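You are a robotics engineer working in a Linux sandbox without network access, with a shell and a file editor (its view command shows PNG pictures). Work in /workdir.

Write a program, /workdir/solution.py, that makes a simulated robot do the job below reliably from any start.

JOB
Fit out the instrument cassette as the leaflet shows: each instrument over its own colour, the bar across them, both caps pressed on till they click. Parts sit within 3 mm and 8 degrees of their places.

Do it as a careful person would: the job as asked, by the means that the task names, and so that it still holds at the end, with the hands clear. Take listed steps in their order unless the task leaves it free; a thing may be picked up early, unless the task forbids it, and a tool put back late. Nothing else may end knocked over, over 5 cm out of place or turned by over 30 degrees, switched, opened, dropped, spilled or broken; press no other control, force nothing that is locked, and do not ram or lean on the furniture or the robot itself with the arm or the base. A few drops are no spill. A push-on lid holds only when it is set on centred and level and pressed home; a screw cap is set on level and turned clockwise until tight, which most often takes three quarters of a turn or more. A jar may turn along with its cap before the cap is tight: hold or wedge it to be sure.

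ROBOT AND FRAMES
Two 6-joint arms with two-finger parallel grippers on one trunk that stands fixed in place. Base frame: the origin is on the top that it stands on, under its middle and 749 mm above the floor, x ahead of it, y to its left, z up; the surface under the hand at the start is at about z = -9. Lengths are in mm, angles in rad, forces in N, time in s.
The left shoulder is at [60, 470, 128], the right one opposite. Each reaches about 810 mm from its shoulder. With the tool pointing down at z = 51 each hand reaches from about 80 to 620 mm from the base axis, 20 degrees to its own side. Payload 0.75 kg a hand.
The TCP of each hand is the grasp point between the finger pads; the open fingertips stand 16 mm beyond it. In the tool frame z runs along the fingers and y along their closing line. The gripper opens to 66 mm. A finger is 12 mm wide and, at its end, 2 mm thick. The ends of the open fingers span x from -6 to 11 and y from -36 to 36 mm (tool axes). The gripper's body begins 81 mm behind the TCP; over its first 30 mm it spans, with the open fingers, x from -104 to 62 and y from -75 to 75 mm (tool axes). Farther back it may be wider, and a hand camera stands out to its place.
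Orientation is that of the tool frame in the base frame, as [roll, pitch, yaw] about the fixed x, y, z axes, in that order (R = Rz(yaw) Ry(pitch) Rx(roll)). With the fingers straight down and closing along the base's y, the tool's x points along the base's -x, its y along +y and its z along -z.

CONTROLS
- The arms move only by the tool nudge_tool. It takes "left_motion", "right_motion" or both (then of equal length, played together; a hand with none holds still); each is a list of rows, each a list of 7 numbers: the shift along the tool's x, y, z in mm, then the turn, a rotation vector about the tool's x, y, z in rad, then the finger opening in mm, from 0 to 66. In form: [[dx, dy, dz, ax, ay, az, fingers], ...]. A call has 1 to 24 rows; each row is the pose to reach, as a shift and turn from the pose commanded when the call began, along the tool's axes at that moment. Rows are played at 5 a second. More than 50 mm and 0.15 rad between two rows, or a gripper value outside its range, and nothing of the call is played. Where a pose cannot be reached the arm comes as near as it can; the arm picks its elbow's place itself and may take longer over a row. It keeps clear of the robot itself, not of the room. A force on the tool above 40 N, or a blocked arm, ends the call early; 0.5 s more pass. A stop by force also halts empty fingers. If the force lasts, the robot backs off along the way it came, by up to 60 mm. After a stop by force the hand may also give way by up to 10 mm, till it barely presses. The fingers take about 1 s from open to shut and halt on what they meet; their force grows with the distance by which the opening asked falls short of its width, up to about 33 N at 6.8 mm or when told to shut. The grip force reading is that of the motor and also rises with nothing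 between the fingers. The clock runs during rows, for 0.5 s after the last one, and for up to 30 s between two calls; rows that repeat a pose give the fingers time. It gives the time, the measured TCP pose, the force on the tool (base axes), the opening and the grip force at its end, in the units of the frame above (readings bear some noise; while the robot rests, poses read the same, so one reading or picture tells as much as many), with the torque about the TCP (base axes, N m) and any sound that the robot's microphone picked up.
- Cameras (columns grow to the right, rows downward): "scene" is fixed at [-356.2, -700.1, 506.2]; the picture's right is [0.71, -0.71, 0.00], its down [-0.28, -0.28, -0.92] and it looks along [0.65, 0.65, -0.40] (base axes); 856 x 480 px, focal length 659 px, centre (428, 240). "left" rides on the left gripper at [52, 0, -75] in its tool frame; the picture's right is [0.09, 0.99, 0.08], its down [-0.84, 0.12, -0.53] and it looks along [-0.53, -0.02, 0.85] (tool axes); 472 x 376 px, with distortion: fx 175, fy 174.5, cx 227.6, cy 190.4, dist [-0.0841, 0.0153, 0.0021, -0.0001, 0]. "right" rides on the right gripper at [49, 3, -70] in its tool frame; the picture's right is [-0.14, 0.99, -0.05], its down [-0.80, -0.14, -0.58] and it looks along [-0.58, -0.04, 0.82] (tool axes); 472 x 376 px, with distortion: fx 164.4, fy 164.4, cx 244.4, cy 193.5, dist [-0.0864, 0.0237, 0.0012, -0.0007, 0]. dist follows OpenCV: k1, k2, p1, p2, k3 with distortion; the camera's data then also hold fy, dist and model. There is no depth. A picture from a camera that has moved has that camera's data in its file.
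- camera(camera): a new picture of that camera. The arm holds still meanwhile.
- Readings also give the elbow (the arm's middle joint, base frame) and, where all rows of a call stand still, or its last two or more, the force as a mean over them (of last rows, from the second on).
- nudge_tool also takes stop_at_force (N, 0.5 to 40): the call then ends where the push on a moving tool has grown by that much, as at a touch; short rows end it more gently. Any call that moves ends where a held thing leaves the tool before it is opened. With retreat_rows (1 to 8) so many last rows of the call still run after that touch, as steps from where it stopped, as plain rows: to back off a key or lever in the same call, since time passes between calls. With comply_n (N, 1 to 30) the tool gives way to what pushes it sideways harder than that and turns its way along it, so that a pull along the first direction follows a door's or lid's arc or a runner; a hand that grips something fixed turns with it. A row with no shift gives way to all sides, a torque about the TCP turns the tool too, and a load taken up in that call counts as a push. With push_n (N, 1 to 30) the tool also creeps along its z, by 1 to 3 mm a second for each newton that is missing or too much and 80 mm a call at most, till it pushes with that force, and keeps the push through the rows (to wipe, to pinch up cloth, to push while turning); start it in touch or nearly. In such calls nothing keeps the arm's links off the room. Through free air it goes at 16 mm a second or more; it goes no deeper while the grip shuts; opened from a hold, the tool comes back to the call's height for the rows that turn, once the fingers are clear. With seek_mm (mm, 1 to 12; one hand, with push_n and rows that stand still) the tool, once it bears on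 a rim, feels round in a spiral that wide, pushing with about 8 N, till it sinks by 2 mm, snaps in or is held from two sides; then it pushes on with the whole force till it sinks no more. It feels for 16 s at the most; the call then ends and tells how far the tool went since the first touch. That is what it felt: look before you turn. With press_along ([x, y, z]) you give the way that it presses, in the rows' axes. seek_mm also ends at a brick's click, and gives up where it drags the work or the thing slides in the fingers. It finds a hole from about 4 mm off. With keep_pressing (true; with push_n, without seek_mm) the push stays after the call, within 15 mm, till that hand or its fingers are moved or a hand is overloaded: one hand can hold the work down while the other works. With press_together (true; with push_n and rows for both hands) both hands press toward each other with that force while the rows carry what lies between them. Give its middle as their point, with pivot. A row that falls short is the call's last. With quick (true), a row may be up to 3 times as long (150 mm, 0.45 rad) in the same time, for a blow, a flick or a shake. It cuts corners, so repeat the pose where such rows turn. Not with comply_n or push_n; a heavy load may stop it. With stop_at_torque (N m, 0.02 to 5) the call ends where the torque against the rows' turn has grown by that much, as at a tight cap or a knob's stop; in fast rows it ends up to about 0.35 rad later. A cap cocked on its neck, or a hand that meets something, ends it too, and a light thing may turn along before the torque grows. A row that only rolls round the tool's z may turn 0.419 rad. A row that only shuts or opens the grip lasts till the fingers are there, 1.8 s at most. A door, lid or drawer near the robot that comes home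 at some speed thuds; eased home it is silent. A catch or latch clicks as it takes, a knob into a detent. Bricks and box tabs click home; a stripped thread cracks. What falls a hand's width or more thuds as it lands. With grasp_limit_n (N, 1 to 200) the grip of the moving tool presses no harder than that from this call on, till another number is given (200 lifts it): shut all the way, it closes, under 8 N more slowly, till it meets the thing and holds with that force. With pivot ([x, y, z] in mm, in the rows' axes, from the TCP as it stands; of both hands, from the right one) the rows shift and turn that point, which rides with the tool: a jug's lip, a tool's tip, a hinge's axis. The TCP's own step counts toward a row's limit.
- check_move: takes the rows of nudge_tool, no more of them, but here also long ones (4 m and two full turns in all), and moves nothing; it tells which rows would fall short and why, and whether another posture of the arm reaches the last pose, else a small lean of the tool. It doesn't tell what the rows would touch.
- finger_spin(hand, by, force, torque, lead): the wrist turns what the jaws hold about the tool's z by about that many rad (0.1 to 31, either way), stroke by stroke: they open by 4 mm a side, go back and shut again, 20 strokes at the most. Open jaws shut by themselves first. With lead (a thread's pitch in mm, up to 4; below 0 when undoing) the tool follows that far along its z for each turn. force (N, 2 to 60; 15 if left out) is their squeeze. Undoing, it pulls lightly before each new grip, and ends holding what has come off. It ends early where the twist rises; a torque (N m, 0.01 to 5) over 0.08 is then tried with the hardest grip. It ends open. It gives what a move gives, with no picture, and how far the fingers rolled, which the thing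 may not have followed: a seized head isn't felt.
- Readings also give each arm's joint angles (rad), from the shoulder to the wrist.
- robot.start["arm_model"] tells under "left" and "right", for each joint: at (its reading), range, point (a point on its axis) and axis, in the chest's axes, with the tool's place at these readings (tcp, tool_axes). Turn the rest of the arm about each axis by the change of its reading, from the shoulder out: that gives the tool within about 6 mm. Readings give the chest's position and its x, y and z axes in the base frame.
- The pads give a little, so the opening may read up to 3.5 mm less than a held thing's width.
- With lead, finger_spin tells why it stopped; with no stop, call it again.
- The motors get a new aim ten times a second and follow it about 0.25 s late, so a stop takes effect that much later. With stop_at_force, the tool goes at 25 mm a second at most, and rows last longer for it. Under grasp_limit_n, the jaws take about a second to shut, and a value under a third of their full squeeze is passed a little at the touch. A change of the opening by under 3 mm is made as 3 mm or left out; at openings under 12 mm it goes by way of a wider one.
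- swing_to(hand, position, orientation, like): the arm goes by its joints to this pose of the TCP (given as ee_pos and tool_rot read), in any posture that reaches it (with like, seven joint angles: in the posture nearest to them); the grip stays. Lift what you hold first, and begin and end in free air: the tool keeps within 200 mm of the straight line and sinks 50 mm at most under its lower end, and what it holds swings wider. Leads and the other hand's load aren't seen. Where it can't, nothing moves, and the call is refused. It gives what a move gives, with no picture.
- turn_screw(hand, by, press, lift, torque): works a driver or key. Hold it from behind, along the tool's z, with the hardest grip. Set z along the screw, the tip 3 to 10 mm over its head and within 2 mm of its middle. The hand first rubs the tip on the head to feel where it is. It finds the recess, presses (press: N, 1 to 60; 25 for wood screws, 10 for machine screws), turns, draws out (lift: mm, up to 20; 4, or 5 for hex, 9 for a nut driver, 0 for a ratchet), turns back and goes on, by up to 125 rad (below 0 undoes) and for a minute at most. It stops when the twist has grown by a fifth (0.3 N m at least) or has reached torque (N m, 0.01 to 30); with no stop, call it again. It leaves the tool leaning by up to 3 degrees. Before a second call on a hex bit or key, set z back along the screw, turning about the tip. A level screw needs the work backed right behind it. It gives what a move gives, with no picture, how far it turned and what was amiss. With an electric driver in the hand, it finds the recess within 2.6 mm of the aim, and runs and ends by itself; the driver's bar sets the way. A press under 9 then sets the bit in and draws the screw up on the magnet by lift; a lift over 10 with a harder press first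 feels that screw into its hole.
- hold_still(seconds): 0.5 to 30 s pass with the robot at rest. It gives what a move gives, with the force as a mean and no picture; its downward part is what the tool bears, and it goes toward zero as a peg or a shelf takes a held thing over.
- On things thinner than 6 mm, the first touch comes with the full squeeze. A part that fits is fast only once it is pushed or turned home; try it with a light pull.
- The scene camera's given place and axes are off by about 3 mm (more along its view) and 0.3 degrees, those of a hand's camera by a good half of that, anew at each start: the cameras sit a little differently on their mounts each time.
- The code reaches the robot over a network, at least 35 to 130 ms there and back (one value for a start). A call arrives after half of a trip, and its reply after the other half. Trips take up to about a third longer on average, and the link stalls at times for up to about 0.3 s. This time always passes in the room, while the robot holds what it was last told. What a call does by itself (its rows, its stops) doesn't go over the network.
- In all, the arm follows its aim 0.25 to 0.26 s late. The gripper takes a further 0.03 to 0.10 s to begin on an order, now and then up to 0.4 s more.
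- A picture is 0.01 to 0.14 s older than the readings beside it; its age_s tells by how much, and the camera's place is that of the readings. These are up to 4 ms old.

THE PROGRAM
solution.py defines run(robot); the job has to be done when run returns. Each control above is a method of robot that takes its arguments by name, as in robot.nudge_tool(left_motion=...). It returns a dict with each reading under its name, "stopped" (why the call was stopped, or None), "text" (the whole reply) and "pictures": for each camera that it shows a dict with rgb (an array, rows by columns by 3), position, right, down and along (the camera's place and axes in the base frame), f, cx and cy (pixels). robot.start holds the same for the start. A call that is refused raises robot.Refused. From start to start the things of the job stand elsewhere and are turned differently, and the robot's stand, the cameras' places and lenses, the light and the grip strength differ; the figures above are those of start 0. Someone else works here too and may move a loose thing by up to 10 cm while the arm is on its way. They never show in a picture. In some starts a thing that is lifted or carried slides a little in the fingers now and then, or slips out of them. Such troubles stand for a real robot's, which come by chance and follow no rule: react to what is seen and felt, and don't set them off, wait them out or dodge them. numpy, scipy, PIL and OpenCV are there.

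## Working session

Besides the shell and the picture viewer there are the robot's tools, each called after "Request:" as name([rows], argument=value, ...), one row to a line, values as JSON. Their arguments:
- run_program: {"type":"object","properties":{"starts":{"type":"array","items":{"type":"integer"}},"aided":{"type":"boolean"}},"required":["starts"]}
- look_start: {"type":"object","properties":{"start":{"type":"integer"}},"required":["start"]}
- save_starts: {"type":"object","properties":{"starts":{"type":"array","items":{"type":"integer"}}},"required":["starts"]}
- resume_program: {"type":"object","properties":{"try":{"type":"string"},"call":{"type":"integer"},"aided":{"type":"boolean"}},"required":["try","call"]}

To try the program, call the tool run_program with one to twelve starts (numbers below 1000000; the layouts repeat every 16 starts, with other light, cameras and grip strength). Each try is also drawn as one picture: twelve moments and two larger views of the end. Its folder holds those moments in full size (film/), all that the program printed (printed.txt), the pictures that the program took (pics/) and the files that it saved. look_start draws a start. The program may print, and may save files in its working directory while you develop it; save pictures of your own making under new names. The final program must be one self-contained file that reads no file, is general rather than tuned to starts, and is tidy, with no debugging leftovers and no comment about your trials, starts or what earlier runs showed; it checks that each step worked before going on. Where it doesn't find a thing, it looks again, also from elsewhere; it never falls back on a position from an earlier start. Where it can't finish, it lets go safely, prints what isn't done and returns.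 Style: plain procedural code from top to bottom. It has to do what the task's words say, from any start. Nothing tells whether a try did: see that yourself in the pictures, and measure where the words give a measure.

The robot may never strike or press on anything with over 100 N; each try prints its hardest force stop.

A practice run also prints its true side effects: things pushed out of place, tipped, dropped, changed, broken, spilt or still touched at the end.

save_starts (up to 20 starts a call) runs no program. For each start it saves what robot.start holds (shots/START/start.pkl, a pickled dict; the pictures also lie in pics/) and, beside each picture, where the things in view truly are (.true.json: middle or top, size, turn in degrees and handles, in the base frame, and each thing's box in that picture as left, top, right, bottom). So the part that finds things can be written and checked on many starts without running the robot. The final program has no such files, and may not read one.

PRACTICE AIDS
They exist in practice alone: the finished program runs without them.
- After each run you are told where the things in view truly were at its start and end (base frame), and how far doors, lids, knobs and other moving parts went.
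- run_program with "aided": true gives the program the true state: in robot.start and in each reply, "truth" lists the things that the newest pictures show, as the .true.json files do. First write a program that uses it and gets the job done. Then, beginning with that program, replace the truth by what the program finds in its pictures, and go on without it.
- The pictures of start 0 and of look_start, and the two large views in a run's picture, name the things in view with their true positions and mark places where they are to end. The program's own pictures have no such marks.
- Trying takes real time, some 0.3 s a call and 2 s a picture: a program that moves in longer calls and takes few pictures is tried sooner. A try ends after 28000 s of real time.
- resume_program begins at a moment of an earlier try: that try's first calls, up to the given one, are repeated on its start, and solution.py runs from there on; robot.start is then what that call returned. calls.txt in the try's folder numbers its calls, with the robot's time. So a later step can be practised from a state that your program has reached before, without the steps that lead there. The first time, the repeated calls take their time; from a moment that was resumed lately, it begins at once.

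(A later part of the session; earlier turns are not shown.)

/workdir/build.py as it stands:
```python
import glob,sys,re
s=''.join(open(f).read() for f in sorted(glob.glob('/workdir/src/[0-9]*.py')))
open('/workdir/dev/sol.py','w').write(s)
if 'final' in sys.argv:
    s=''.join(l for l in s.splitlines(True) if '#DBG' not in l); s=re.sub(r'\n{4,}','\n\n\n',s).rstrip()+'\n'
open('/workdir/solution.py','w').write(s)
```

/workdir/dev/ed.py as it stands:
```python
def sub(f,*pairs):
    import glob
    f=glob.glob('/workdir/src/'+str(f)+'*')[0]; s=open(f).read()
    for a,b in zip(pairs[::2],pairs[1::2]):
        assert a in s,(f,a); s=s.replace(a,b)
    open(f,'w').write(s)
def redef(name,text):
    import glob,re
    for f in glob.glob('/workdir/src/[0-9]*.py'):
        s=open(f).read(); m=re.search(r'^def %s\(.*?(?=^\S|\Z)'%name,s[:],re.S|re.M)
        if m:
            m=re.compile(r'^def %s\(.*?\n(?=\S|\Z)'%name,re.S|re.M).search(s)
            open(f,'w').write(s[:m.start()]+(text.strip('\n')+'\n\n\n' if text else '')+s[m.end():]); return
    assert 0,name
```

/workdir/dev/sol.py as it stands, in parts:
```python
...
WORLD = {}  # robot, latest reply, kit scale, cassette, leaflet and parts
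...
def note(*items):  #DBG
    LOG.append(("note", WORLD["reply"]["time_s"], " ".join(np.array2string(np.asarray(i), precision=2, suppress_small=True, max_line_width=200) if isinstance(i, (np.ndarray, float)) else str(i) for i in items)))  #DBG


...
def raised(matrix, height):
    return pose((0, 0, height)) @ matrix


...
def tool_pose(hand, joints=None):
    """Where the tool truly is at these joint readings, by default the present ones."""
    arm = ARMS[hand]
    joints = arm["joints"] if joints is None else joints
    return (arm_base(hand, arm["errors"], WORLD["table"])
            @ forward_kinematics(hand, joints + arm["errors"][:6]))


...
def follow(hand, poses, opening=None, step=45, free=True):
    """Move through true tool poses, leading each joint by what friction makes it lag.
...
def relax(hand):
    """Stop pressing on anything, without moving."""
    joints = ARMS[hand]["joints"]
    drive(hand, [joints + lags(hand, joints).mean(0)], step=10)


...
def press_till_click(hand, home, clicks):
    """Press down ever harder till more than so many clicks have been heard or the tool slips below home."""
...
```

Request:
run_program(starts=[119,121,122,123,124,125,126,127,128,131,133,177])

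```text
start 119: the program ran to its end; ended at 727 s after 551 calls; force stops 0; side effects: none; picture: runs/048_start119/film.png
truly, at the start (base frame, mm): instrument comb middle [339.0, -92.0, 9.0], turned 3.0 degrees; instrument comb middle [413.0, -164.0, 9.0], turned 2.0 degrees; red mirror middle [261.0, 366.0, 18.0], turned -92.0 degrees; orange probe middle [267.0, 531.0, 18.0], turned -92.0 degrees; yellow explorer middle [263.0, 448.0, 18.0], turned 88.0 degrees; green scaler middle [257.0, 282.0, 18.0], turned 88.0 degrees; blue plugger middle [265.0, 490.0, 18.0], turned -92.0 degrees; purple burnisher middle [258.0, 324.0, 18.0], turned -92.0 degrees; black excavator middle [262.0, 407.0, 18.0], turned -92.0 degrees; dappen pot middle [496.0, -95.0, 15.0], turned -9.0 degrees; bur holder middle [440.0, -265.0, 19.0], turned 157.0 degrees; pellet dispenser middle [231.0, 20.0, 15.0], turned -48.0 degrees; hold-down bar middle [289.0, -197.0, 4.0], turned 1.0 degrees; bar cap middle [428.0, 589.0, 6.0], turned 76.0 degrees; bar cap middle [497.0, 158.0, 6.0], turned 57.0 degrees; instrument cassette middle [379.0, 99.0, 22.0], turned -89.0 degrees
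truly, at the end (base frame, mm): instrument comb middle [415.0, 123.0, 13.0], turned 91.0 degrees; instrument comb middle [348.0, 121.0, 13.0], turned -89.0 degrees; red mirror middle [379.0, 202.0, 18.0], turned -89.0 degrees; orange probe middle [380.0, 174.0, 18.0], turned -89.0 degrees; yellow explorer middle [381.0, 148.0, 18.0], turned -89.0 degrees; green scaler middle [381.0, 122.0, 18.0], turned -89.0 degrees; blue plugger middle [382.0, 95.0, 18.0], turned -89.0 degrees; purple burnisher middle [383.0, 68.0, 18.0], turned -89.0 degrees; black excavator middle [382.0, 42.0, 18.0], turned -89.0 degrees; dappen pot middle [443.0, -22.0, 19.0], turned 95.0 degrees; bur holder middle [385.0, -22.0, 23.0], turned -89.0 degrees; pellet dispenser middle [328.0, -24.0, 19.0], turned -88.0 degrees; hold-down bar middle [382.0, 123.0, 31.0], turned -89.0 degrees; bar cap middle [379.0, 229.0, 45.0], turned -75.0 degrees; bar cap middle [384.0, 16.0, 45.0], turned -43.0 degrees; model molar middle [377.0, -441.0, 29.0], turned -57.0 degrees
The cassette is fitted out.

start 121: the program ran to its end; ended at 711 s after 562 calls; force stops 0; side effects: none; picture: runs/048_start121/film.png
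truly, at the start (base frame, mm): instrument comb middle [176.0, 8.0, 8.0], turned -113.0 degrees; instrument comb middle [255.0, -180.0, 8.0], turned -47.0 degrees; red mirror middle [349.0, 271.0, 17.0], turned 99.0 degrees; orange probe middle [317.0, 465.0, 17.0], turned -81.0 degrees; yellow explorer middle [353.0, 234.0, 17.0], turned 99.0 degrees; green scaler middle [329.0, 388.0, 17.0], turned -81.0 degrees; blue plugger middle [335.0, 350.0, 17.0], turned -81.0 degrees; purple burnisher middle [323.0, 427.0, 17.0], turned -81.0 degrees; black excavator middle [343.0, 310.0, 17.0], turned 99.0 degrees; dappen pot middle [230.0, -368.0, 14.0], turned 156.0 degrees; bur holder middle [393.0, -392.0, 18.0], turned -117.0 degrees; pellet dispenser middle [509.0, -291.0, 14.0], turned 42.0 degrees; hold-down bar middle [296.0, -290.0, 4.0], turned -10.0 degrees; bar cap middle [493.0, -30.0, 6.0], turned 19.0 degrees; bar cap middle [523.0, 362.0, 6.0], turned 49.0 degrees; instrument cassette middle [385.0, 12.0, 21.0], turned -96.0 degrees
truly, at the end (base frame, mm): instrument comb middle [423.0, 35.0, 12.0], turned 82.0 degrees; instrument comb middle [360.0, 44.0, 12.0], turned -98.0 degrees; red mirror middle [402.0, 115.0, 17.0], turned -97.0 degrees; orange probe middle [399.0, 89.0, 17.0], turned -98.0 degrees; yellow explorer middle [395.0, 65.0, 17.0], turned -98.0 degrees; green scaler middle [392.0, 40.0, 17.0], turned -98.0 degrees; blue plugger middle [389.0, 14.0, 17.0], turned -97.0 degrees; purple burnisher middle [385.0, -10.0, 17.0], turned -98.0 degrees; black excavator middle [384.0, -36.0, 17.0], turned -97.0 degrees; dappen pot middle [426.0, -104.0, 18.0], turned 112.0 degrees; bur holder middle [373.0, -96.0, 22.0], turned 82.0 degrees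; pellet dispenser middle [319.0, -89.0, 18.0], turned 82.0 degrees; hold-down bar middle [391.0, 40.0, 29.0], turned -98.0 degrees; bar cap middle [377.0, -60.0, 43.0], turned -97.0 degrees; bar cap middle [404.0, 140.0, 43.0], turned -74.0 degrees; instrument rest middle [335.0, 353.0, 10.0], turned -81.0 degrees
The cassette is fitted out.

start 122: the program ran to its end; ended at 806 s after 619 calls; force stops 0; side effects: none; picture: runs/048_start122/film.png
truly, at the start (base frame, mm): instrument comb middle [158.0, 33.0, 5.0], turned -100.0 degrees; instrument comb middle [428.0, -380.0, 5.0], turned -89.0 degrees; red mirror middle [272.0, 324.0, 14.0], turned -118.0 degrees; orange probe middle [253.0, 289.0, 14.0], turned -118.0 degrees; yellow explorer middle [234.0, 253.0, 14.0], turned 62.0 degrees; green scaler middle [347.0, 466.0, 14.0], turned -118.0 degrees; blue plugger middle [310.0, 396.0, 14.0], turned -118.0 degrees; purple burnisher middle [329.0, 431.0, 14.0], turned -118.0 degrees; black excavator middle [291.0, 360.0, 14.0], turned -118.0 degrees; dappen pot middle [505.0, -292.0, 12.0], turned -149.0 degrees; bur holder middle [43.0, -128.0, 15.0], turned 42.0 degrees; pellet dispenser middle [224.0, -365.0, 12.0], turned 105.0 degrees; hold-down bar middle [206.0, -238.0, 1.0], turned -3.0 degrees; bar cap middle [201.0, 502.0, 3.0], turned 55.0 degrees; bar cap middle [394.0, 248.0, 3.0], turned -178.0 degrees; instrument cassette middle [354.0, 31.0, 19.0], turned -94.0 degrees
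truly, at the end (base frame, mm): instrument comb middle [393.0, 51.0, 9.0], turned 86.0 degrees; instrument comb middle [328.0, 55.0, 9.0], turned -94.0 degrees; red mirror middle [365.0, 130.0, 14.0], turned -94.0 degrees; orange probe middle [363.0, 103.0, 14.0], turned -94.0 degrees; yellow explorer middle [362.0, 78.0, 14.0], turned -94.0 degrees; green scaler middle [360.0, 52.0, 14.0], turned -94.0 degrees; blue plugger middle [359.0, 27.0, 14.0], turned -93.0 degrees; purple burnisher middle [357.0, 1.0, 14.0], turned -94.0 degrees; black excavator middle [356.0, -25.0, 14.0], turned -94.0 degrees; dappen pot middle [407.0, -91.0, 15.0], turned 85.0 degrees; bur holder middle [351.0, -87.0, 19.0], turned -94.0 degrees; pellet dispenser middle [296.0, -84.0, 15.0], turned 86.0 degrees; hold-down bar middle [360.0, 53.0, 27.0], turned -94.0 degrees; bar cap middle [354.0, -50.0, 41.0], turned 132.0 degrees; bar cap middle [367.0, 157.0, 41.0], turned -92.0 degrees; instrument rest middle [291.0, 360.0, 7.0], turned -118.0 degrees
676 Trying again: the cap has not clicked
The cassette is fitted out.

start 123: the program ran to its end; ended at 791 s after 601 calls; force stops 0; side effects: none; picture: runs/048_start123/film.png
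truly, at the start (base frame, mm): instrument comb middle [295.0, -126.0, 2.0], turned -25.0 degrees; instrument comb middle [374.0, -303.0, 2.0], turned 30.0 degrees; red mirror middle [355.0, 403.0, 11.0], turned -51.0 degrees; orange probe middle [251.0, 529.0, 11.0], turned -51.0 degrees; yellow explorer middle [406.0, 339.0, 11.0], turned -51.0 degrees; green scaler middle [380.0, 370.0, 11.0], turned -51.0 degrees; blue plugger middle [277.0, 498.0, 11.0], turned -51.0 degrees; purple burnisher middle [303.0, 467.0, 11.0], turned -51.0 degrees; black excavator middle [329.0, 434.0, 11.0], turned -51.0 degrees; dappen pot middle [203.0, 109.0, 8.0], turned -57.0 degrees; bur holder middle [622.0, -221.0, 12.0], turned -26.0 degrees; hold-down bar middle [296.0, -191.0, -2.0], turned -7.0 degrees; bar cap middle [567.0, 286.0, 0.0], turned -1.0 degrees; bar cap middle [554.0, 511.0, 0.0], turned 177.0 degrees; model molar middle [387.0, -467.0, 19.0], turned -92.0 degrees; model molar middle [436.0, -469.0, 19.0], turned -92.0 degrees
truly, at the end (base frame, mm): instrument comb middle [419.0, 97.0, 6.0], turned -92.0 degrees; instrument comb middle [353.0, 100.0, 6.0], turned -92.0 degrees; red mirror middle [389.0, 177.0, 11.0], turned -92.0 degrees; orange probe middle [387.0, 150.0, 11.0], turned -92.0 degrees; yellow explorer middle [387.0, 124.0, 11.0], turned -92.0 degrees; green scaler middle [385.0, 98.0, 11.0], turned -92.0 degrees; blue plugger middle [385.0, 71.0, 11.0], turned -92.0 degrees; purple burnisher middle [384.0, 45.0, 11.0], turned -92.0 degrees; black excavator middle [383.0, 19.0, 11.0], turned -92.0 degrees; dappen pot middle [437.0, -48.0, 12.0], turned -66.0 degrees; bur holder middle [379.0, -45.0, 16.0], turned -92.0 degrees;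 pellet dispenser middle [323.0, -43.0, 12.0], turned 178.0 degrees; hold-down bar middle [386.0, 98.0, 24.0], turned -92.0 degrees; bar cap middle [381.0, -7.0, 38.0], turned -20.0 degrees; bar cap middle [389.0, 203.0, 38.0], turned 45.0 degrees; model premolar middle [290.0, -463.0, 20.0], turned -92.0 degrees
The cassette is fitted out.

start 124: the program ran to its end; ended at 735 s after 568 calls; force stops 0; side effects: none; picture: runs/048_start124/film.png
truly, at the start (base frame, mm): instrument comb middle [424.0, -69.0, 8.0], turned 81.0 degrees; instrument comb middle [205.0, -122.0, 8.0], turned 3.0 degrees; red mirror middle [282.0, 354.0, 17.0], turned -101.0 degrees; orange probe middle [311.0, 508.0, 17.0], turned -101.0 degrees; yellow explorer middle [289.0, 392.0, 17.0], turned 79.0 degrees; green scaler middle [297.0, 431.0, 17.0], turned 79.0 degrees; blue plugger middle [275.0, 315.0, 17.0], turned 79.0 degrees; purple burnisher middle [304.0, 469.0, 17.0], turned 79.0 degrees; black excavator middle [267.0, 276.0, 17.0], turned 79.0 degrees; dappen pot middle [220.0, -265.0, 14.0], turned -104.0 degrees; bur holder middle [167.0, -259.0, 18.0], turned -53.0 degrees; pellet dispenser middle [85.0, -329.0, 14.0], turned 74.0 degrees; hold-down bar middle [363.0, -239.0, 4.0], turned -26.0 degrees; bar cap middle [429.0, 246.0, 6.0], turned 146.0 degrees; bar cap middle [564.0, 390.0, 6.0], turned 130.0 degrees; instrument rest middle [289.0, 393.0, 10.0], turned -101.0 degrees
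truly, at the end (base frame, mm): instrument comb middle [282.0, 104.0, 12.0], turned 88.0 degrees; instrument comb middle [346.0, 101.0, 12.0], turned 88.0 degrees; red mirror middle [318.0, 178.0, 17.0], turned -92.0 degrees; orange probe middle [316.0, 152.0, 17.0], turned -92.0 degrees; yellow explorer middle [315.0, 128.0, 17.0], turned -92.0 degrees; green scaler middle [314.0, 102.0, 17.0], turned -92.0 degrees; blue plugger middle [314.0, 77.0, 17.0], turned -92.0 degrees; purple burnisher middle [313.0, 52.0, 17.0], turned -92.0 degrees; black excavator middle [310.0, 26.0, 17.0], turned -92.0 degrees; dappen pot middle [363.0, -35.0, 18.0], turned -12.0 degrees; bur holder middle [309.0, -34.0, 22.0], turned -91.0 degrees; pellet dispenser middle [254.0, -32.0, 18.0], turned -92.0 degrees; hold-down bar middle [314.0, 104.0, 29.0], turned 88.0 degrees; bar cap middle [317.0, 204.0, 42.0], turned -180.0 degrees; bar cap middle [310.0, 2.0, 42.0], turned 89.0 degrees; model premolar middle [262.0, -384.0, 27.0], turned -147.0 degrees
594 Trying again: the right arm stopped: stopped in row 6 (right hand): the held thing left the tool; the commanded pose is now the measured one
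The cassette is fitted out.

start 125: the program ran to its end; ended at 769 s after 567 calls; force stops 0; side effects: none; picture: runs/048_start125/film.png
truly, at the start (base frame, mm): instrument comb middle [349.0, -184.0, 4.0], turned -15.0 degrees; instrument comb middle [353.0, -432.0, 4.0], turned -18.0 degrees; red mirror middle [341.0, 346.0, 13.0], turned -125.0 degrees; orange probe middle [431.0, 478.0, 13.0], turned -124.0 degrees; yellow explorer middle [296.0, 280.0, 13.0], turned -124.0 degrees; green scaler middle [386.0, 412.0, 13.0], turned -124.0 degrees; blue plugger middle [318.0, 313.0, 13.0], turned -124.0 degrees; purple burnisher middle [409.0, 445.0, 13.0], turned -124.0 degrees; black excavator middle [363.0, 379.0, 13.0], turned -124.0 degrees; bur holder middle [567.0, -333.0, 14.0], turned -18.0 degrees; pellet dispenser middle [222.0, -69.0, 11.0], turned 11.0 degrees; hold-down bar middle [399.0, -287.0, 0.0], turned -33.0 degrees; bar cap middle [230.0, 91.0, 2.0], turned 115.0 degrees; bar cap middle [552.0, 241.0, 2.0], turned 65.0 degrees; instrument cassette middle [403.0, 17.0, 17.0], turned -99.0 degrees; instrument rest middle [363.0, 379.0, 6.0], turned -124.0 degrees
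truly, at the end (base frame, mm): instrument comb middle [375.0, 46.0, 8.0], turned -99.0 degrees; instrument comb middle [439.0, 36.0, 8.0], turned -99.0 degrees; red mirror middle [419.0, 117.0, 13.0], turned -99.0 degrees; orange probe middle [415.0, 90.0, 13.0], turned -99.0 degrees; yellow explorer middle [411.0, 65.0, 13.0], turned -99.0 degrees; green scaler middle [407.0, 40.0, 13.0], turned -99.0 degrees; blue plugger middle [403.0, 15.0, 13.0], turned -99.0 degrees; purple burnisher middle [399.0, -11.0, 13.0], turned -99.0 degrees; black excavator middle [395.0, -36.0, 13.0], turned -99.0 degrees; dappen pot middle [440.0, -105.0, 14.0], turned 81.0 degrees; bur holder middle [384.0, -96.0, 18.0], turned 81.0 degrees; pellet dispenser middle [331.0, -88.0, 14.0], turned 81.0 degrees; hold-down bar middle [407.0, 42.0, 26.0], turned -99.0 degrees; bar cap middle [422.0, 143.0, 40.0], turned 143.0 degrees; bar cap middle [390.0, -60.0, 40.0], turned -27.0 degrees; instrument rest middle [364.0, 379.0, 6.0], turned -124.0 degrees
511 Trying again: the dispenser has moved
The cassette is fitted out.

start 126: the program ran to its end; ended at 766 s after 585 calls; force stops 0; side effects: none; picture: runs/048_start126/film.png
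truly, at the start (base frame, mm): instrument comb middle [167.0, -26.0, 9.0], turned 107.0 degrees; instrument comb middle [366.0, -93.0, 9.0], turned 24.0 degrees; red mirror middle [395.0, 436.0, 18.0], turned -85.0 degrees; orange probe middle [379.0, 593.0, 18.0], turned -85.0 degrees; yellow explorer middle [401.0, 357.0, 18.0], turned 95.0 degrees; green scaler middle [398.0, 396.0, 18.0], turned -85.0 degrees; blue plugger middle [387.0, 515.0, 18.0], turned -85.0 degrees; purple burnisher middle [383.0, 554.0, 18.0], turned -85.0 degrees; black excavator middle [391.0, 475.0, 18.0], turned -85.0 degrees; dappen pot middle [505.0, -173.0, 15.0], turned 161.0 degrees; bur holder middle [395.0, -305.0, 19.0], turned -176.0 degrees; pellet dispenser middle [513.0, -262.0, 15.0], turned 112.0 degrees; hold-down bar middle [337.0, -237.0, 5.0], turned -17.0 degrees; bar cap middle [508.0, 180.0, 7.0], turned -2.0 degrees; bar cap middle [579.0, 390.0, 7.0], turned -48.0 degrees; instrument rest middle [391.0, 475.0, 11.0], turned -85.0 degrees
truly, at the end (base frame, mm): instrument comb middle [426.0, 133.0, 13.0], turned -92.0 degrees; instrument comb middle [361.0, 136.0, 13.0], turned 88.0 degrees; red mirror middle [398.0, 211.0, 18.0], turned -92.0 degrees; orange probe middle [395.0, 185.0, 18.0], turned -92.0 degrees; yellow explorer middle [394.0, 160.0, 18.0], turned -92.0 degrees; green scaler middle [393.0, 134.0, 18.0], turned -93.0 degrees; blue plugger middle [391.0, 109.0, 18.0], turned -93.0 degrees; purple burnisher middle [390.0, 84.0, 18.0], turned -93.0 degrees; black excavator middle [390.0, 58.0, 18.0], turned -93.0 degrees; dappen pot middle [443.0, -5.0, 19.0], turned -73.0 degrees; bur holder middle [387.0, -3.0, 23.0], turned -92.0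 degrees; pellet dispenser middle [333.0, -2.0, 19.0], turned 178.0 degrees; hold-down bar middle [393.0, 136.0, 30.0], turned -92.0 degrees; bar cap middle [389.0, 33.0, 44.0], turned -93.0 degrees; bar cap middle [397.0, 237.0, 44.0], turned 88.0 degrees; model premolar middle [298.0, -426.0, 29.0], turned -92.0 degrees
Trying again: the cassette does not show
The cassette is fitted out.

start 127: the program ran to its end; ended at 750 s after 585 calls; force stops 0; side effects: none; picture: runs/048_start127/film.png
truly, at the start (base frame, mm): instrument comb middle [118.0, -96.0, 4.0], turned -3.0 degrees; instrument comb middle [325.0, -134.0, 4.0], turned 3.0 degrees; red mirror middle [270.0, 301.0, 13.0], turned -88.0 degrees; orange probe middle [265.0, 426.0, 13.0], turned -88.0 degrees; yellow explorer middle [262.0, 509.0, 13.0], turned 92.0 degrees; green scaler middle [264.0, 468.0, 13.0], turned 92.0 degrees; blue plugger middle [267.0, 386.0, 13.0], turned -88.0 degrees; purple burnisher middle [268.0, 343.0, 13.0], turned 92.0 degrees; black excavator middle [261.0, 550.0, 13.0], turned -88.0 degrees; dappen pot middle [135.0, 56.0, 11.0], turned 155.0 degrees; bur holder middle [497.0, -224.0, 15.0], turned -153.0 degrees; pellet dispenser middle [549.0, -272.0, 11.0], turned 63.0 degrees; hold-down bar middle [235.0, -211.0, 0.0], turned -6.0 degrees; bar cap middle [375.0, 414.0, 2.0], turned 57.0 degrees; bar cap middle [415.0, 503.0, 2.0], turned -98.0 degrees; model premolar middle [391.0, -487.0, 26.0], turned -84.0 degrees
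truly, at the end (base frame, mm): instrument comb middle [335.0, 131.0, 8.0], turned 95.0 degrees; instrument comb middle [268.0, 125.0, 8.0], turned 95.0 degrees; red mirror middle [295.0, 207.0, 13.0], turned -85.0 degrees; orange probe middle [297.0, 180.0, 13.0], turned -85.0 degrees; yellow explorer middle [300.0, 154.0, 13.0], turned -85.0 degrees; green scaler middle [301.0, 127.0, 13.0], turned -85.0 degrees; blue plugger middle [303.0, 101.0, 13.0], turned -85.0 degrees; purple burnisher middle [306.0, 75.0, 13.0], turned -85.0 degrees; black excavator middle [308.0, 48.0, 13.0], turned -85.0 degrees; dappen pot middle [371.0, -11.0, 15.0], turned -97.0 degrees; bur holder middle [314.0, -15.0, 19.0], turned 95.0 degrees; pellet dispenser middle [257.0, -21.0, 15.0], turned 5.0 degrees; hold-down bar middle [301.0, 129.0, 26.0], turned -85.0 degrees; bar cap middle [310.0, 22.0, 41.0], turned -131.0 degrees; model molar middle [331.0, -434.0, 25.0], turned -84.0 degrees; model molar middle [385.0, -428.0, 25.0], turned -84.0 degrees
639 Trying again: the cap has moved
The cassette is fitted out.

start 128: the program ran to its end; ended at 685 s after 533 calls; force stops 0; side effects: none; picture: runs/048_start128/film.png
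truly, at the start (base frame, mm): instrument comb middle [418.0, -399.0, 1.0], turned 33.0 degrees; instrument comb middle [184.0, -121.0, 1.0], turned -99.0 degrees; red mirror middle [300.0, 365.0, 10.0], turned -86.0 degrees; orange probe middle [295.0, 444.0, 10.0], turned -86.0 degrees; yellow explorer middle [313.0, 203.0, 10.0], turned 94.0 degrees; green scaler middle [298.0, 404.0, 10.0], turned -86.0 degrees; blue plugger middle [303.0, 324.0, 10.0], turned -86.0 degrees; purple burnisher middle [309.0, 243.0, 10.0], turned 94.0 degrees; black excavator middle [307.0, 283.0, 10.0], turned -86.0 degrees; dappen pot middle [387.0, -271.0, 8.0], turned 80.0 degrees; bur holder middle [343.0, -212.0, 12.0], turned -45.0 degrees; pellet dispenser middle [420.0, -224.0, 8.0], turned -36.0 degrees; hold-down bar middle [258.0, -298.0, -3.0], turned -6.0 degrees; bar cap middle [559.0, 464.0, -1.0], turned -169.0 degrees; bar cap middle [464.0, 255.0, -1.0], turned 51.0 degrees; instrument cassette middle [374.0, 22.0, 15.0], turned -91.0 degrees
truly, at the end (base frame, mm): instrument comb middle [343.0, 46.0, 5.0], turned 89.0 degrees; instrument comb middle [409.0, 44.0, 5.0], turned -91.0 degrees; red mirror middle [378.0, 122.0, 10.0], turned -91.0 degrees; orange probe middle [377.0, 96.0, 10.0], turned -91.0 degrees; yellow explorer middle [377.0, 70.0, 10.0], turned -91.0 degrees; green scaler middle [376.0, 45.0, 10.0], turned -91.0 degrees; blue plugger middle [374.0, 19.0, 10.0], turned -91.0 degrees; purple burnisher middle [375.0, -7.0, 10.0], turned -91.0 degrees; black excavator middle [375.0, -33.0, 10.0], turned -91.0 degrees; dappen pot middle [428.0, -96.0, 12.0], turned 168.0 degrees; bur holder middle [372.0, -94.0, 15.0], turned 89.0 degrees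; pellet dispenser middle [318.0, -93.0, 12.0], turned 179.0 degrees; hold-down bar middle [376.0, 46.0, 23.0], turned -91.0 degrees; bar cap middle [378.0, 149.0, 37.0], turned 57.0 degrees; bar cap middle [373.0, -58.0, 37.0], turned 90.0 degrees; instrument rest middle [304.0, 322.0, 3.0], turned -86.0 degrees
The cassette is fitted out.

start 131: the program ran to its end; ended at 758 s after 596 calls; force stops 0; side effects: none; picture: runs/048_start131/film.png
truly, at the start (base frame, mm): instrument comb middle [351.0, -366.0, 9.0], turned -177.0 degrees; instrument comb middle [175.0, -315.0, 9.0], turned 2.0 degrees; red mirror middle [318.0, 378.0, 17.0], turned -112.0 degrees; orange probe middle [350.0, 540.0, 18.0], turned -109.0 degrees; yellow explorer middle [270.0, 309.0, 18.0], turned 71.0 degrees; green scaler middle [309.0, 424.0, 18.0], turned -109.0 degrees; blue plugger middle [336.0, 502.0, 18.0], turned -109.0 degrees; purple burnisher middle [322.0, 464.0, 18.0], turned -109.0 degrees; black excavator middle [282.0, 347.0, 18.0], turned -109.0 degrees; dappen pot middle [176.0, -133.0, 15.0], turned 163.0 degrees; bur holder middle [165.0, -204.0, 19.0], turned 17.0 degrees; pellet dispenser middle [393.0, -183.0, 15.0], turned 41.0 degrees; hold-down bar middle [390.0, -278.0, 4.0], turned -11.0 degrees; bar cap middle [497.0, 35.0, 6.0], turned -37.0 degrees; bar cap middle [225.0, 218.0, 6.0], turned -88.0 degrees; instrument cassette middle [358.0, 60.0, 22.0], turned -92.0 degrees
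truly, at the end (base frame, mm): instrument comb middle [327.0, 86.0, 13.0], turned 88.0 degrees; instrument comb middle [393.0, 84.0, 13.0], turned -92.0 degrees; red mirror middle [364.0, 163.0, 18.0], turned -92.0 degrees; orange probe middle [361.0, 136.0, 18.0], turned -92.0 degrees; yellow explorer middle [360.0, 111.0, 18.0], turned -92.0 degrees; green scaler middle [360.0, 84.0, 18.0], turned -92.0 degrees; blue plugger middle [360.0, 58.0, 18.0], turned -92.0 degrees; purple burnisher middle [358.0, 32.0, 18.0], turned -92.0 degrees; black excavator middle [356.0, 6.0, 18.0], turned -92.0 degrees; dappen pot middle [412.0, -59.0, 19.0], turned -53.0 degrees; bur holder middle [355.0, -57.0, 23.0], turned -92.0 degrees; pellet dispenser middle [299.0, -55.0, 19.0], turned -2.0 degrees; hold-down bar middle [360.0, 86.0, 30.0], turned -92.0 degrees; bar cap middle [356.0, -19.0, 45.0], turned -114.0 degrees; bar cap middle [363.0, 191.0, 45.0], turned 110.0 degrees; instrument rest middle [309.0, 425.0, 11.0], turned -109.0 degrees
532 Trying again: the pot has moved
The cassette is fitted out.

start 133: the program ran to its end; ended at 908 s after 696 calls; force stops 0; side effects: none; picture: runs/048_start133/film.png
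truly, at the start (base frame, mm): instrument comb middle [299.0, -118.0, 2.0], turned -8.0 degrees; instrument comb middle [144.0, -6.0, 2.0], turned 83.0 degrees; red mirror middle [458.0, 403.0, 11.0], turned -113.0 degrees; orange probe middle [504.0, 511.0, 11.0], turned -113.0 degrees; yellow explorer middle [415.0, 295.0, 11.0], turned 67.0 degrees; green scaler middle [489.0, 475.0, 11.0], turned -113.0 degrees; blue plugger middle [474.0, 440.0, 11.0], turned -113.0 degrees; purple burnisher middle [445.0, 367.0, 11.0], turned -113.0 degrees; black excavator middle [429.0, 331.0, 11.0], turned -113.0 degrees; dappen pot middle [604.0, -153.0, 8.0], turned 92.0 degrees; bur holder middle [112.0, -262.0, 12.0], turned 121.0 degrees; pellet dispenser middle [281.0, -292.0, 8.0], turned -63.0 degrees; hold-down bar middle [319.0, -206.0, -2.0], turned -22.0 degrees; bar cap middle [264.0, 286.0, 0.0], turned -76.0 degrees; bar cap middle [156.0, 349.0, 0.0], turned -77.0 degrees; instrument cassette middle [369.0, 91.0, 15.0], turned -91.0 degrees
truly, at the end (base frame, mm): instrument comb middle [404.0, 114.0, 6.0], turned -92.0 degrees; instrument comb middle [340.0, 116.0, 6.0], turned 88.0 degrees; red mirror middle [375.0, 191.0, 11.0], turned -92.0 degrees; orange probe middle [373.0, 164.0, 11.0], turned -91.0 degrees; yellow explorer middle [373.0, 140.0, 11.0], turned -91.0 degrees; green scaler middle [372.0, 115.0, 11.0], turned -91.0 degrees; blue plugger middle [371.0, 90.0, 11.0], turned -92.0 degrees; purple burnisher middle [369.0, 64.0, 11.0], turned -92.0 degrees; black excavator middle [369.0, 40.0, 11.0], turned -92.0 degrees; dappen pot middle [422.0, -22.0, 12.0], turned 138.0 degrees; bur holder middle [367.0, -21.0, 16.0], turned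 -91.0 degrees; pellet dispenser middle [315.0, -19.0, 12.0], turned 88.0 degrees; hold-down bar middle [372.0, 116.0, 23.0], turned -92.0 degrees; bar cap middle [374.0, 216.0, 37.0], turned 134.0 degrees; bar cap middle [369.0, 15.0, 37.0], turned 88.0 degrees; model molar middle [340.0, -421.0, 23.0], turned -95.0 degrees
227 Trying again: the left arm stopped: stopped in row 9 (left hand): the held thing left the tool; the commanded pose is now the measured one
617 Trying again: the dispenser has moved
The cassette is fitted out.

start 177: the program ran to its end; ended at 781 s after 590 calls; force stops 0; side effects: none; picture: runs/048_start177/film.png
truly, at the start (base frame, mm): instrument comb middle [97.0, 139.0, 1.0], turned 24.0 degrees; instrument comb middle [210.0, -182.0, 1.0], turned 34.0 degrees; red mirror middle [276.0, 499.0, 10.0], turned -89.0 degrees; orange probe middle [276.0, 541.0, 10.0], turned -89.0 degrees; yellow explorer middle [283.0, 292.0, 10.0], turned 91.0 degrees; green scaler middle [281.0, 333.0, 10.0], turned -89.0 degrees; blue plugger middle [279.0, 416.0, 10.0], turned -89.0 degrees; purple burnisher middle [281.0, 375.0, 10.0], turned -89.0 degrees; black excavator middle [278.0, 458.0, 10.0], turned -89.0 degrees; dappen pot middle [146.0, -39.0, 7.0], turned 90.0 degrees; bur holder middle [69.0, -224.0, 11.0], turned -45.0 degrees; pellet dispenser middle [304.0, -249.0, 7.0], turned -59.0 degrees; hold-down bar middle [210.0, -106.0, -4.0], turned 12.0 degrees; bar cap middle [385.0, 607.0, -2.0], turned 96.0 degrees; bar cap middle [142.0, 579.0, -2.0], turned 1.0 degrees; instrument cassette middle [310.0, 96.0, 14.0], turned -84.0 degrees
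truly, at the end (base frame, mm): instrument comb middle [341.0, 126.0, 5.0], turned -84.0 degrees; instrument comb middle [274.0, 119.0, 5.0], turned -84.0 degrees; red mirror middle [300.0, 202.0, 10.0], turned -84.0 degrees; orange probe middle [303.0, 175.0, 10.0], turned -84.0 degrees; yellow explorer middle [305.0, 149.0, 10.0], turned -84.0 degrees; green scaler middle [307.0, 122.0, 10.0], turned -84.0 degrees; blue plugger middle [310.0, 96.0, 10.0], turned -84.0 degrees; purple burnisher middle [314.0, 70.0, 10.0], turned -84.0 degrees; black excavator middle [315.0, 42.0, 10.0], turned -84.0 degrees; dappen pot middle [380.0, -16.0, 11.0], turned -145.0 degrees; bur holder middle [322.0, -21.0, 15.0], turned 96.0 degrees; pellet dispenser middle [266.0, -27.0, 11.0], turned 96.0 degrees; hold-down bar middle [307.0, 123.0, 23.0], turned 96.0 degrees; bar cap middle [296.0, 230.0, 37.0], turned 140.0 degrees; bar cap middle [318.0, 17.0, 37.0], turned 95.0 degrees; model molar middle [340.0, -442.0, 19.0], turned -84.0 degrees
The cassette is fitted out.
```

```bash
cd /workdir && awk '$1>=690' runs/048_start127/notes.txt | grep -v refused | cut -c1-160 | tail -22; echo; awk '$1>=625' runs/048_start122/notes.txt | grep -v "refused\|held\|cassette" | cut -c1-160 | head -70
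```

```text
701 heard snap
701 press 9 [-0.03  0.17 -1.36] [-5.9  3.9 23.3]
706 ==== cap
713 over 152 [-0.31  0.05 -0.  ] 0.86
713 plan left 0.28 [ 0.  0. 19.] [ 0.  0. -1.] [-1.  0.  0.]
716 near 153 [-0.41 -0.21 -0.01] 0.85
717 settle 1 [0.66 0.18 0.85]
719 settle 1 [1.08 0.34 0.2 ]
720 grip 19.8 19.96 [-0.   -1.35 -0.14]
722 held 154 [0. 0. 0. 0. 0. 0.] 0. 0.
722 travel [28.86 10.45 -2.  ] -1 [375. 407.  79.] [308.  18.  85.]
731 held 155 [0. 0. 0. 0. 0. 0.] 0. 0.
731 cassette 155 (array([0, 0]), array([-20.,   5.]), 136) [np.int64(102)] [-0.25  0.16 -0.11] [-0.2  -1.41 -1.08]
733 held 156 [0. 0. 0. 0. 0. 0.] 0. 0.
733 cassette 156 (array([0, 0]), array([-21.,   7.]), 131) [np.int64(97)] [ 0.04 -0.3  -0.19] [-0.92  0.35 -0.41]
735 hop 0 [0. 0.] [0.03 0.24 1.56 0.03 0.34 1.5 ] [ 5.4 -8.1 10. ]
736 down [0.2  0.08 0.45 0.2  0.04 0.47] [ 3.5 -6.2 14.4]
737 press 6 [-0.22 -0.05 -0.75] [ 4.  -6.6 17.2]
738 press 9 [ 0.15 -0.88 -2.73] [ 3.3 -5.3 17.9]
738 heard snap
738 press 12 [-0.24 -0.89 -3.81] [ 2.7 -5.6 18.1]
750 cpu 48.04

629 hop 0 [0. 0.] [-2.04 -0.6   6.2  -2.04 -0.55  6.08] [ 0.  -0.5 13.5]
633 hop 1 [0.82 0.23] [-1.19 -0.21  5.99 -1.19 -0.29  5.9 ] [-0.2 -2.6 11.1]
637 hop 2 [1.29 0.33] [-0.44 -0.53  5.48 -0.44 -0.42  5.32] [-0.3 -2.6 11.3]
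638 down [-0.6  -0.53  0.24 -0.6  -0.43  0.11] [ 0.7 -2.8 10.4]
639 press 6 [ 0.04 -0.12 -0.75] [-0.1 -2.9 18. ]
640 press 9 [ 0.47 -0.44 -1.22] [-2.1 -0.5 17.6]
641 press 12 [ 0.53 -1.   -2.57] [-3.3  0.5 18.8]
644 press 15 [ 0.52 -1.34 -4.56] [-5.9  4.  19.2]
653 check 144 [ 0.14 -0.05  0.61 -2.27 -5.96  0.  ] 0.82
658 settle 2 [ 0.11 -0.81 -0.08]
661 press 6 [ 0.24 -0.52 -0.26] [ 0.8 -1.2 13.9]
663 press 9 [ 0.64 -0.97 -0.72] [-0.3 -1.3 16.4]
665 press 12 [ 0.6  -0.91 -0.77] [ 1.7 -0.7 23.9]
667 press 15 [ 1.89 -1.98 -1.03] [ 0.  -1.8 24.3]
669 press 18 [ 2.14 -2.12 -0.89] [-4.6  4.4 26. ]
672 press 21 [ 2.89 -2.86 -1.28] [ 0.1 -1.4 34.1]
676 SETBACK the cap has not clicked
676 ==== cap
693 lies 146 [361.86 160.99  38.35] [-0.05  0.02  1.  ] 0.91
706 over 150 [-0.2  -0.46  0.  ] 0.68
706 plan left 0.84 [ 0.  0. 19.] [ 0.  0. -1.] [ 1. -0.  0.]
713 near 151 [0.01 0.16 0.01] 0.92
714 settle 1 [0.53 0.32 1.2 ]
715 settle 1 [ 0.57 -0.19  0.53]
717 grip 18.8 19.4 [-0.3   0.03  0.97]
725 hop 0 [0. 0.] [ 0.58 -0.02  0.05  0.58 -0.06  0.14] [ 2.7 -2.   6.7]
726 down [ 0.65 -0.02 -0.12  0.65 -0.07 -0.01] [-3.3  3.6  7.4]
727 press 6 [ 0.22 -0.56 -0.99] [ 1.7 -2.2 16.9]
728 press 9 [ 0.01 -0.79 -1.7 ] [-0.6  1.  18.2]
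729 press 12 [ 0.01 -1.31 -2.9 ] [-2.4  1.4 19. ]
731 press 15 [ 0.16 -1.66 -5.49] [-3.  -0.4 18.2]
741 check 156 [-0.12 -0.05  0.45  5.16  6.06  0.  ] 0.8
744 settle 1 [-0.15  0.29  0.2 ]
747 press 6 [ 0.63 -0.39 -0.61] [ 2.9 -2.6 14.1]
748 press 9 [ 0.82 -0.62 -0.87] [ 3.1 -2.3 20.6]
750 press 12 [ 0.74 -0.72 -1.01] [ 1.2 -0.3 23.4]
752 press 15 [ 0.82 -0.72 -1.09] [-0.3 -1.3 28.3]
755 press 18 [ 0.69 -0.54 -1.16] [-7.1  7.8 26.2]
757 press 21 [ 0.76 -0.58 -1.19] [-5.9  6.7 29.8]
760 heard snap
760 press 24 [ 2.58 -2.08 -1.41] [-4.4  5.5 31.4]
764 ==== cap
768 over 157 [ 0.37 -0.79  0.  ] 0.92
768 plan left 0.87 [-4.49 -2.59 19.79] [ 0.28  0.16 -0.95] [0.82 0.47 0.32]
771 near 158 [-0.03  0.22  0.01] 0.94
772 settle 1 [0.88 0.34 1.18]
773 settle 1 [0.98 0.69 0.5 ]
775 grip 19.2 19.4 [-0.31  0.71 -0.36]
785 hop 0 [0. 0.] [0.44 0.07 0.84 0.44 0.07 0.84] [ 3.4 -5.4  7.2]
786 down [0.48 0.35 0.83 0.48 0.26 0.87] [-1.4  1.2  7.5]
787 press 6 [ 0.26 -0.28 -0.29] [ 4.4 -5.7 15.7]
788 press 9 [ 0.69 -0.77 -0.29] [ 4.8 -6.6 18.5]
790 press 12 [ 0.85 -0.94 -0.31] [-0.9  4.5 17.2]
792 press 15 [ 1.16 -1.96 -0.53] [-4.9  9.9 15.8]
794 heard snap
794 press 18 [ 1.21 -2.32 -1.6 ] [ 3.2 -1.6 21.1]
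806 cpu 47.02
```

View /workdir/runs/048_start127/film.png

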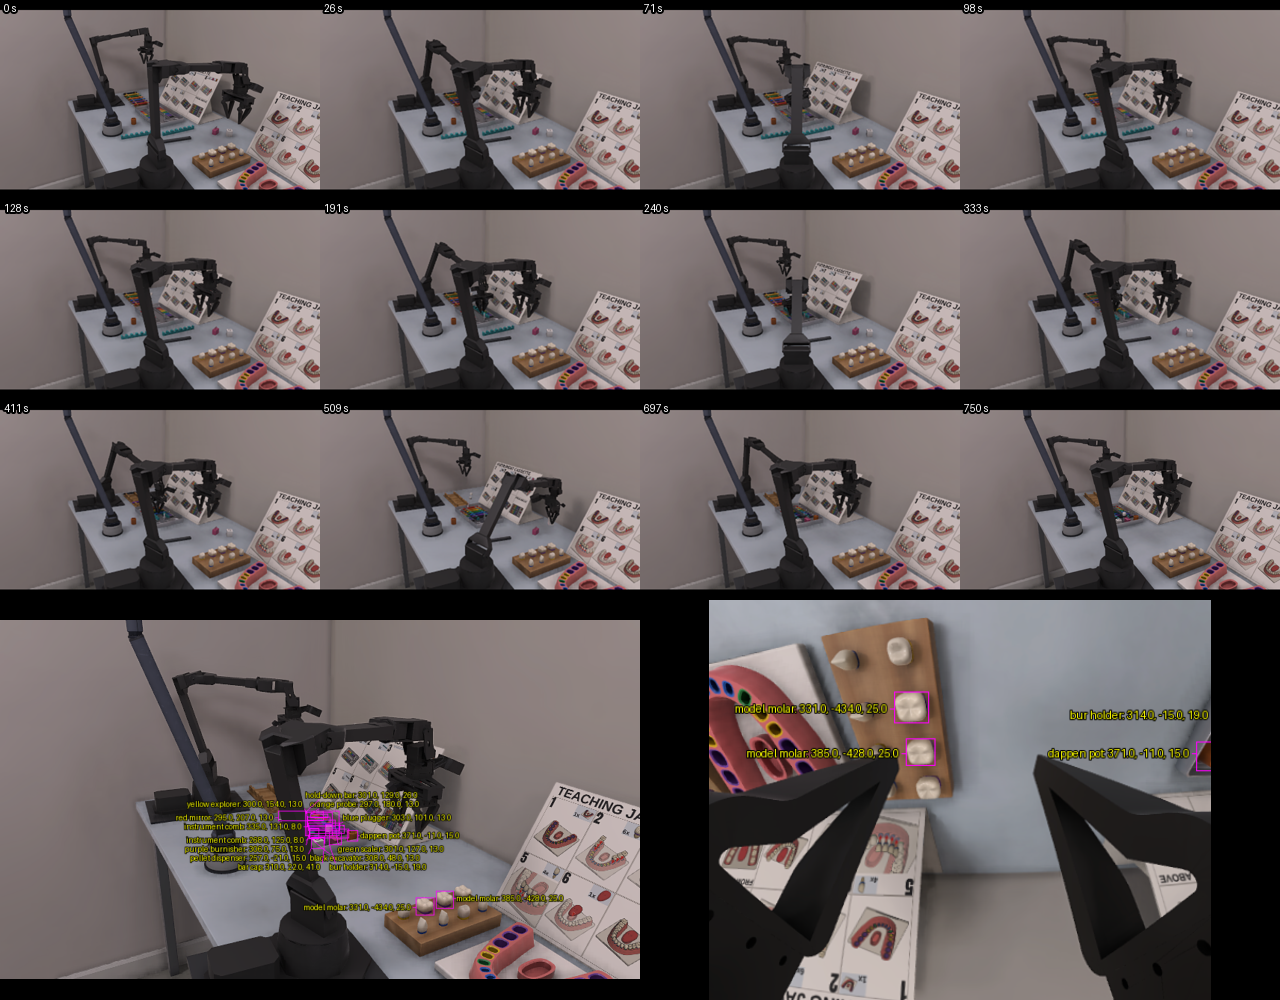

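```bash
cd /workdir && cat > /tmp/e.py <<'EOF'
import sys
sys.path.insert(0,'/workdir/dev')
from ed import *
redef('press_till_click', '''def press_till_click(hand, home, clicks):
    """Press down ever harder till more than so many clicks have been heard or the tool slips below home."""
    start = tool_pose(hand)
    with contextlib.suppress(Setback):
        for depth in range(6, 37, 3):
            sunk = home[2, 3] - tool_pose(hand)[2, 3]
            if WORLD["clicks"] > clicks or sunk > 4 or WORLD["reply"][hand + "_force"][2] > 36:
                break
            follow(hand, [raised(start, -depth)], step=4, free=False)
            note("press", depth, (tool_pose(hand) - start)[:3, 3], np.array(WORLD["reply"][hand + "_force"]))  #DBG
    relax(hand)
''')
EOF
python3 /tmp/e.py; python3 build.py; cat dev/95_drop.py; grep -h "press" runs/04[678]*/notes.txt | awk '{print $3}' | sort -n | uniq -c
```

```text
true_pick_up, true_prepare, true_fit_in, dropped = pick_up, prepare, fit_in, []  #DBG
def pick_up(plan):  #DBG
    true_pick_up(plan)  #DBG
    hand, part = plan["hand"], plan["part"]  #DBG
    if any(p is part for p in dropped): return  #DBG
    dropped.append(part)  #DBG
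    g = np.random.default_rng(int(WORLD["reply"]["time_s"] * 10))  #DBG
    tool, load = tool_pose(hand), ARMS[hand]["load"]  #DBG
    for roll in g.choice((-1, 1), 8) * g.uniform(0.25, 0.7, 8):  #DBG
        goal = tool @ load["held"] @ pose(turn=(roll, 0, 0)) @ inverse(load["held"])  #DBG
        if reachable(hand, goal) and clearances(hand, goal, 40).min() > 3 and robot_agrees(hand, [goal], 30):  #DBG
            follow(hand, [goal]); break  #DBG
    ARMS[hand]["load"] = None  #DBG
    set_fingers(hand, 30); set_fingers(hand, 0); follow(hand, [tool])  #DBG
    ARMS[hand]["load"] = load  #DBG
    raise Setback("test drop")  #DBG
def prepare():  #DBG
    return [step for step in true_prepare() if step[0] in ("comb", "bar")]  #DBG
def fit_in(kind, seat):  #DBG
    try: true_fit_in(kind, seat)  #DBG
    except RuntimeError as e: print("FAILED", e); back_off(WORLD["working"])  #DBG
     54 6
     45 9
     29 12
     22 15
     15 18
      8 21
      4 24
      3 27
      2 30
      1 33
```

```bash
cd /workdir && for f in $(grep -l "press 27" runs/0[34]*/notes.txt); do echo $f; grep -B9 -A5 "press 27" $f | grep "press\|heard\|down" | cut -c1-120; done | head -90
```

```text
runs/033_start51/notes.txt
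662 down [-0.32  0.07  2.29 -0.32  0.05  2.32] [-0.6 -1.7  7.7]
663 press 6 [ 0.05 -0.25 -0.93] [ 0.5 -1.  11.9]
664 press 9 [ 0.17 -0.94 -1.43] [ 0.2 -0.2 13.3]
666 press 12 [ 0.51 -1.36 -1.36] [-1.   1.7 14.6]
668 press 15 [ 0.64 -1.97 -2.52] [-5.2  8.9 12.7]
670 press 18 [ 0.94 -2.93 -2.33] [-4.2  5.8 17.5]
673 press 21 [ 1.35 -3.94 -2.43] [-3.7  6.4 17.9]
676 press 24 [ 1.88 -4.56 -2.56] [-4.1  6.8 18.2]
679 press 27 [ 2.23 -5.17 -2.86] [-5.1  7.3 19.6]
683 heard snap
683 press 30 [ 2.47 -5.62 -3.97] [-7.6 11.4 21.5]
runs/034_start61/notes.txt
731 press 6 [ 0.4  -0.09 -0.28] [ 2.  -0.9 13.4]
733 press 9 [ 0.83 -0.27 -0.81] [ 2.8 -4.8 21.2]
734 press 12 [ 0.81 -0.23 -0.77] [ 2.1 -2.9 23.3]
736 press 15 [ 0.73 -0.11 -0.93] [ 3.5 -3.4 25.3]
738 press 18 [ 0.9  -0.15 -1.07] [-1.9  0.5 25.8]
741 press 21 [ 0.97 -0.21 -1.12] [-3.3  2.5 28.3]
744 press 24 [ 1.52 -0.59 -1.02] [-9.4  8.6 26.8]
748 press 27 [ 2.89 -1.63 -1.18] [-2.6  0.3 33.1]
796 down [-0.31  0.41 -0.03 -0.31  0.39 -0.05] [ 1.9 -1.1  6.3]
797 press 6 [ 0.26 -0.13 -0.96] [ 4.9 -4.9 16.5]
798 press 9 [ 0.45 -0.06 -1.78] [ 4.9 -6.  19.8]
799 press 12 [ 0.48 -0.05 -1.93] [ 4.5 -4.8 22.3]
801 press 15 [ 0.37 -0.11 -1.71] [-3.5  3.9 21. ]
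804 press 18 [ 0.62 -0.37 -1.87] [-0.9  0.9 24.2]
806 press 21 [ 1.44 -0.73 -1.95] [-10.2   9.5  21.9]
809 press 24 [ 1.9  -1.36 -3.27] [-9.6  8.6 23.6]
813 press 27 [ 2.02 -2.07 -6.17] [-3.7  4.1 24.5]
816 press 30 [ 1.99 -2.46 -8.53] [-3.4  1.5 25.7]
819 press 33 [  1.98  -2.85 -12.05] [-11.5  10.3  21.1]
835 press 6 [-0.06 -0.12 -0.99] [ 6.1 -6.  17.6]
runs/036_start73/notes.txt
756 down [-0.53 -0.23  4.3  -0.53 -0.16  4.29] [ 1.1 -1.   9.8]
757 press 6 [-0.02  0.37 -0.94] [ 3.9 -0.3 11.2]
758 press 9 [ 0.18  0.25 -1.92] [ 2.9  1.6 12.5]
759 press 12 [ 0.13  0.87 -3.23] [ 1.6  0.5 13.7]
761 press 15 [ 0.45  0.56 -7.34] [-2.2 -4.1 12.2]
763 press 18 [ 0.85  1.   -7.78] [-3.5 -5.5 16.8]
765 press 21 [ 1.38  1.63 -8.75] [ 2.2 -1.9 18.9]
767 press 24 [ 1.85  2.05 -8.97] [ 1.7 -1.3 22.4]
770 press 27 [ 1.85  2.15 -9.  ] [-2.5 -6.2 20.7]
785 press 6 [ 0.5   0.8  -0.27] [ 0.6 -0.1 11. ]
786 press 9 [ 1.06  1.55 -0.31] [ 0.8  0.1 13. ]
788 heard snap
runs/036_start75/notes.txt
860 down [0.06 2.19 1.22 0.06 2.06 1.19] [ 2.  -1.3  6.9]
862 press 6 [ 0.26 -0.4  -0.9 ] [ 2.1  0.  12.9]
863 press 9 [ 0.77 -1.06 -0.94] [ 0.3  3.2 13.5]
864 press 12 [ 1.12 -1.73 -1.79] [-0.1  3.3 15.4]
866 press 15 [ 1.44 -2.21 -2.2 ] [ 0.2  2.8 16.9]
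868 press 18 [ 1.56 -2.2  -2.46] [ 1.8  2.6 18.4]
871 press 21 [ 2.09 -3.35 -2.66] [-1.7  4.5 19.7]
874 press 24 [ 2.06 -3.48 -2.73] [-9.1 13.7 16.3]
877 press 27 [ 2.9  -4.24 -3.01] [-3.8  7.  21.7]
881 press 30 [ 3.13 -4.66 -3.37] [-10.5  15.1  21.2]
885 press 33 [ 3.93 -5.71 -3.61] [-10.4  14.4  21.6]
889 press 36 [ 4.17 -6.16 -3.55] [-6.6 11.  27.4]
905 press 6 [ 0.35  0.   -0.31] [-2.8  4.6 10.9]
906 press 9 [ 1.18 -1.04 -0.27] [-2.3  3.5 13. ]
907 press 12 [ 1.89 -1.61 -0.64] [ 0.3  1.1 14.6]
909 press 15 [ 3.59 -1.86 -1.34] [ 1.6  0.6 15.2]
912 press 18 [ 2.19 -1.95 -1.94] [-1.2  4.6 16.6]
914 press 21 [ 3.63 -2.93 -2.23] [ 0.6  3.3 19. ]
917 press 24 [ 2.9  -3.21 -2.45] [-5.6 10.5 20.5]
921 heard snap
921 press 27 [ 4.08 -4.92 -1.96] [-1.5  6.5 22. ]
runs/037_start91/notes.txt
442 down [ 0.93 -0.41  2.26  0.93 -0.29  2.2 ] [-2.5  4.6  9.5]
443 press 6 [ 0.19 -1.08 -0.26] [ 1.2  2.  11.4]
444 press 9 [ 0.62 -1.71 -0.34] [ 3.1  1.1 14.2]
445 press 12 [ 0.8  -2.35 -0.64] [ 0.2  4.8 16.4]
447 press 15 [ 1.3  -3.74 -0.62] [-10.2  16.7  15. ]
450 press 18 [ 1.74 -4.32 -0.86] [-0.1  1.2 19.4]
453 press 21 [ 2.77 -5.22 -0.74] [-4.7  5.7 19.2]
456 press 24 [ 3.5  -5.64 -0.98] [-7.7  7.3 18.3]
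460 heard snap
460 press 27 [ 3.5  -5.58 -1.75] [-1.1  0.1 20.1]
runs/046_start109/notes.txt
746 press 6 [ 0.34 -0.91  0.08] [0.7 0.3 9.3]
747 press 9 [ 1.03 -1.85 -0.27] [ 2.4 -1.6 10.9]
748 press 12 [ 1.77 -2.45 -0.86] [  9.1 -10.8  16.4]
749 press 15 [ 2.07 -2.95 -1.36] [ 11.4 -10.9  18.5]
750 press 18 [ 2.59 -3.38 -1.35] [ 8.1 -6.9 17.9]
753 press 21 [ 2.92 -4.9  -1.22] [ 7.5 -6.3 18.5]
756 press 24 [ 3.13 -5.61 -1.21] [-2.6  4.7 15.3]
759 press 27 [ 3.53 -6.32 -1.52] [ 12.  -12.   21.2]
763 press 30 [ 3.36 -6.04 -1.74] [-4.7  7.8 15.6]
767 heard snap
```

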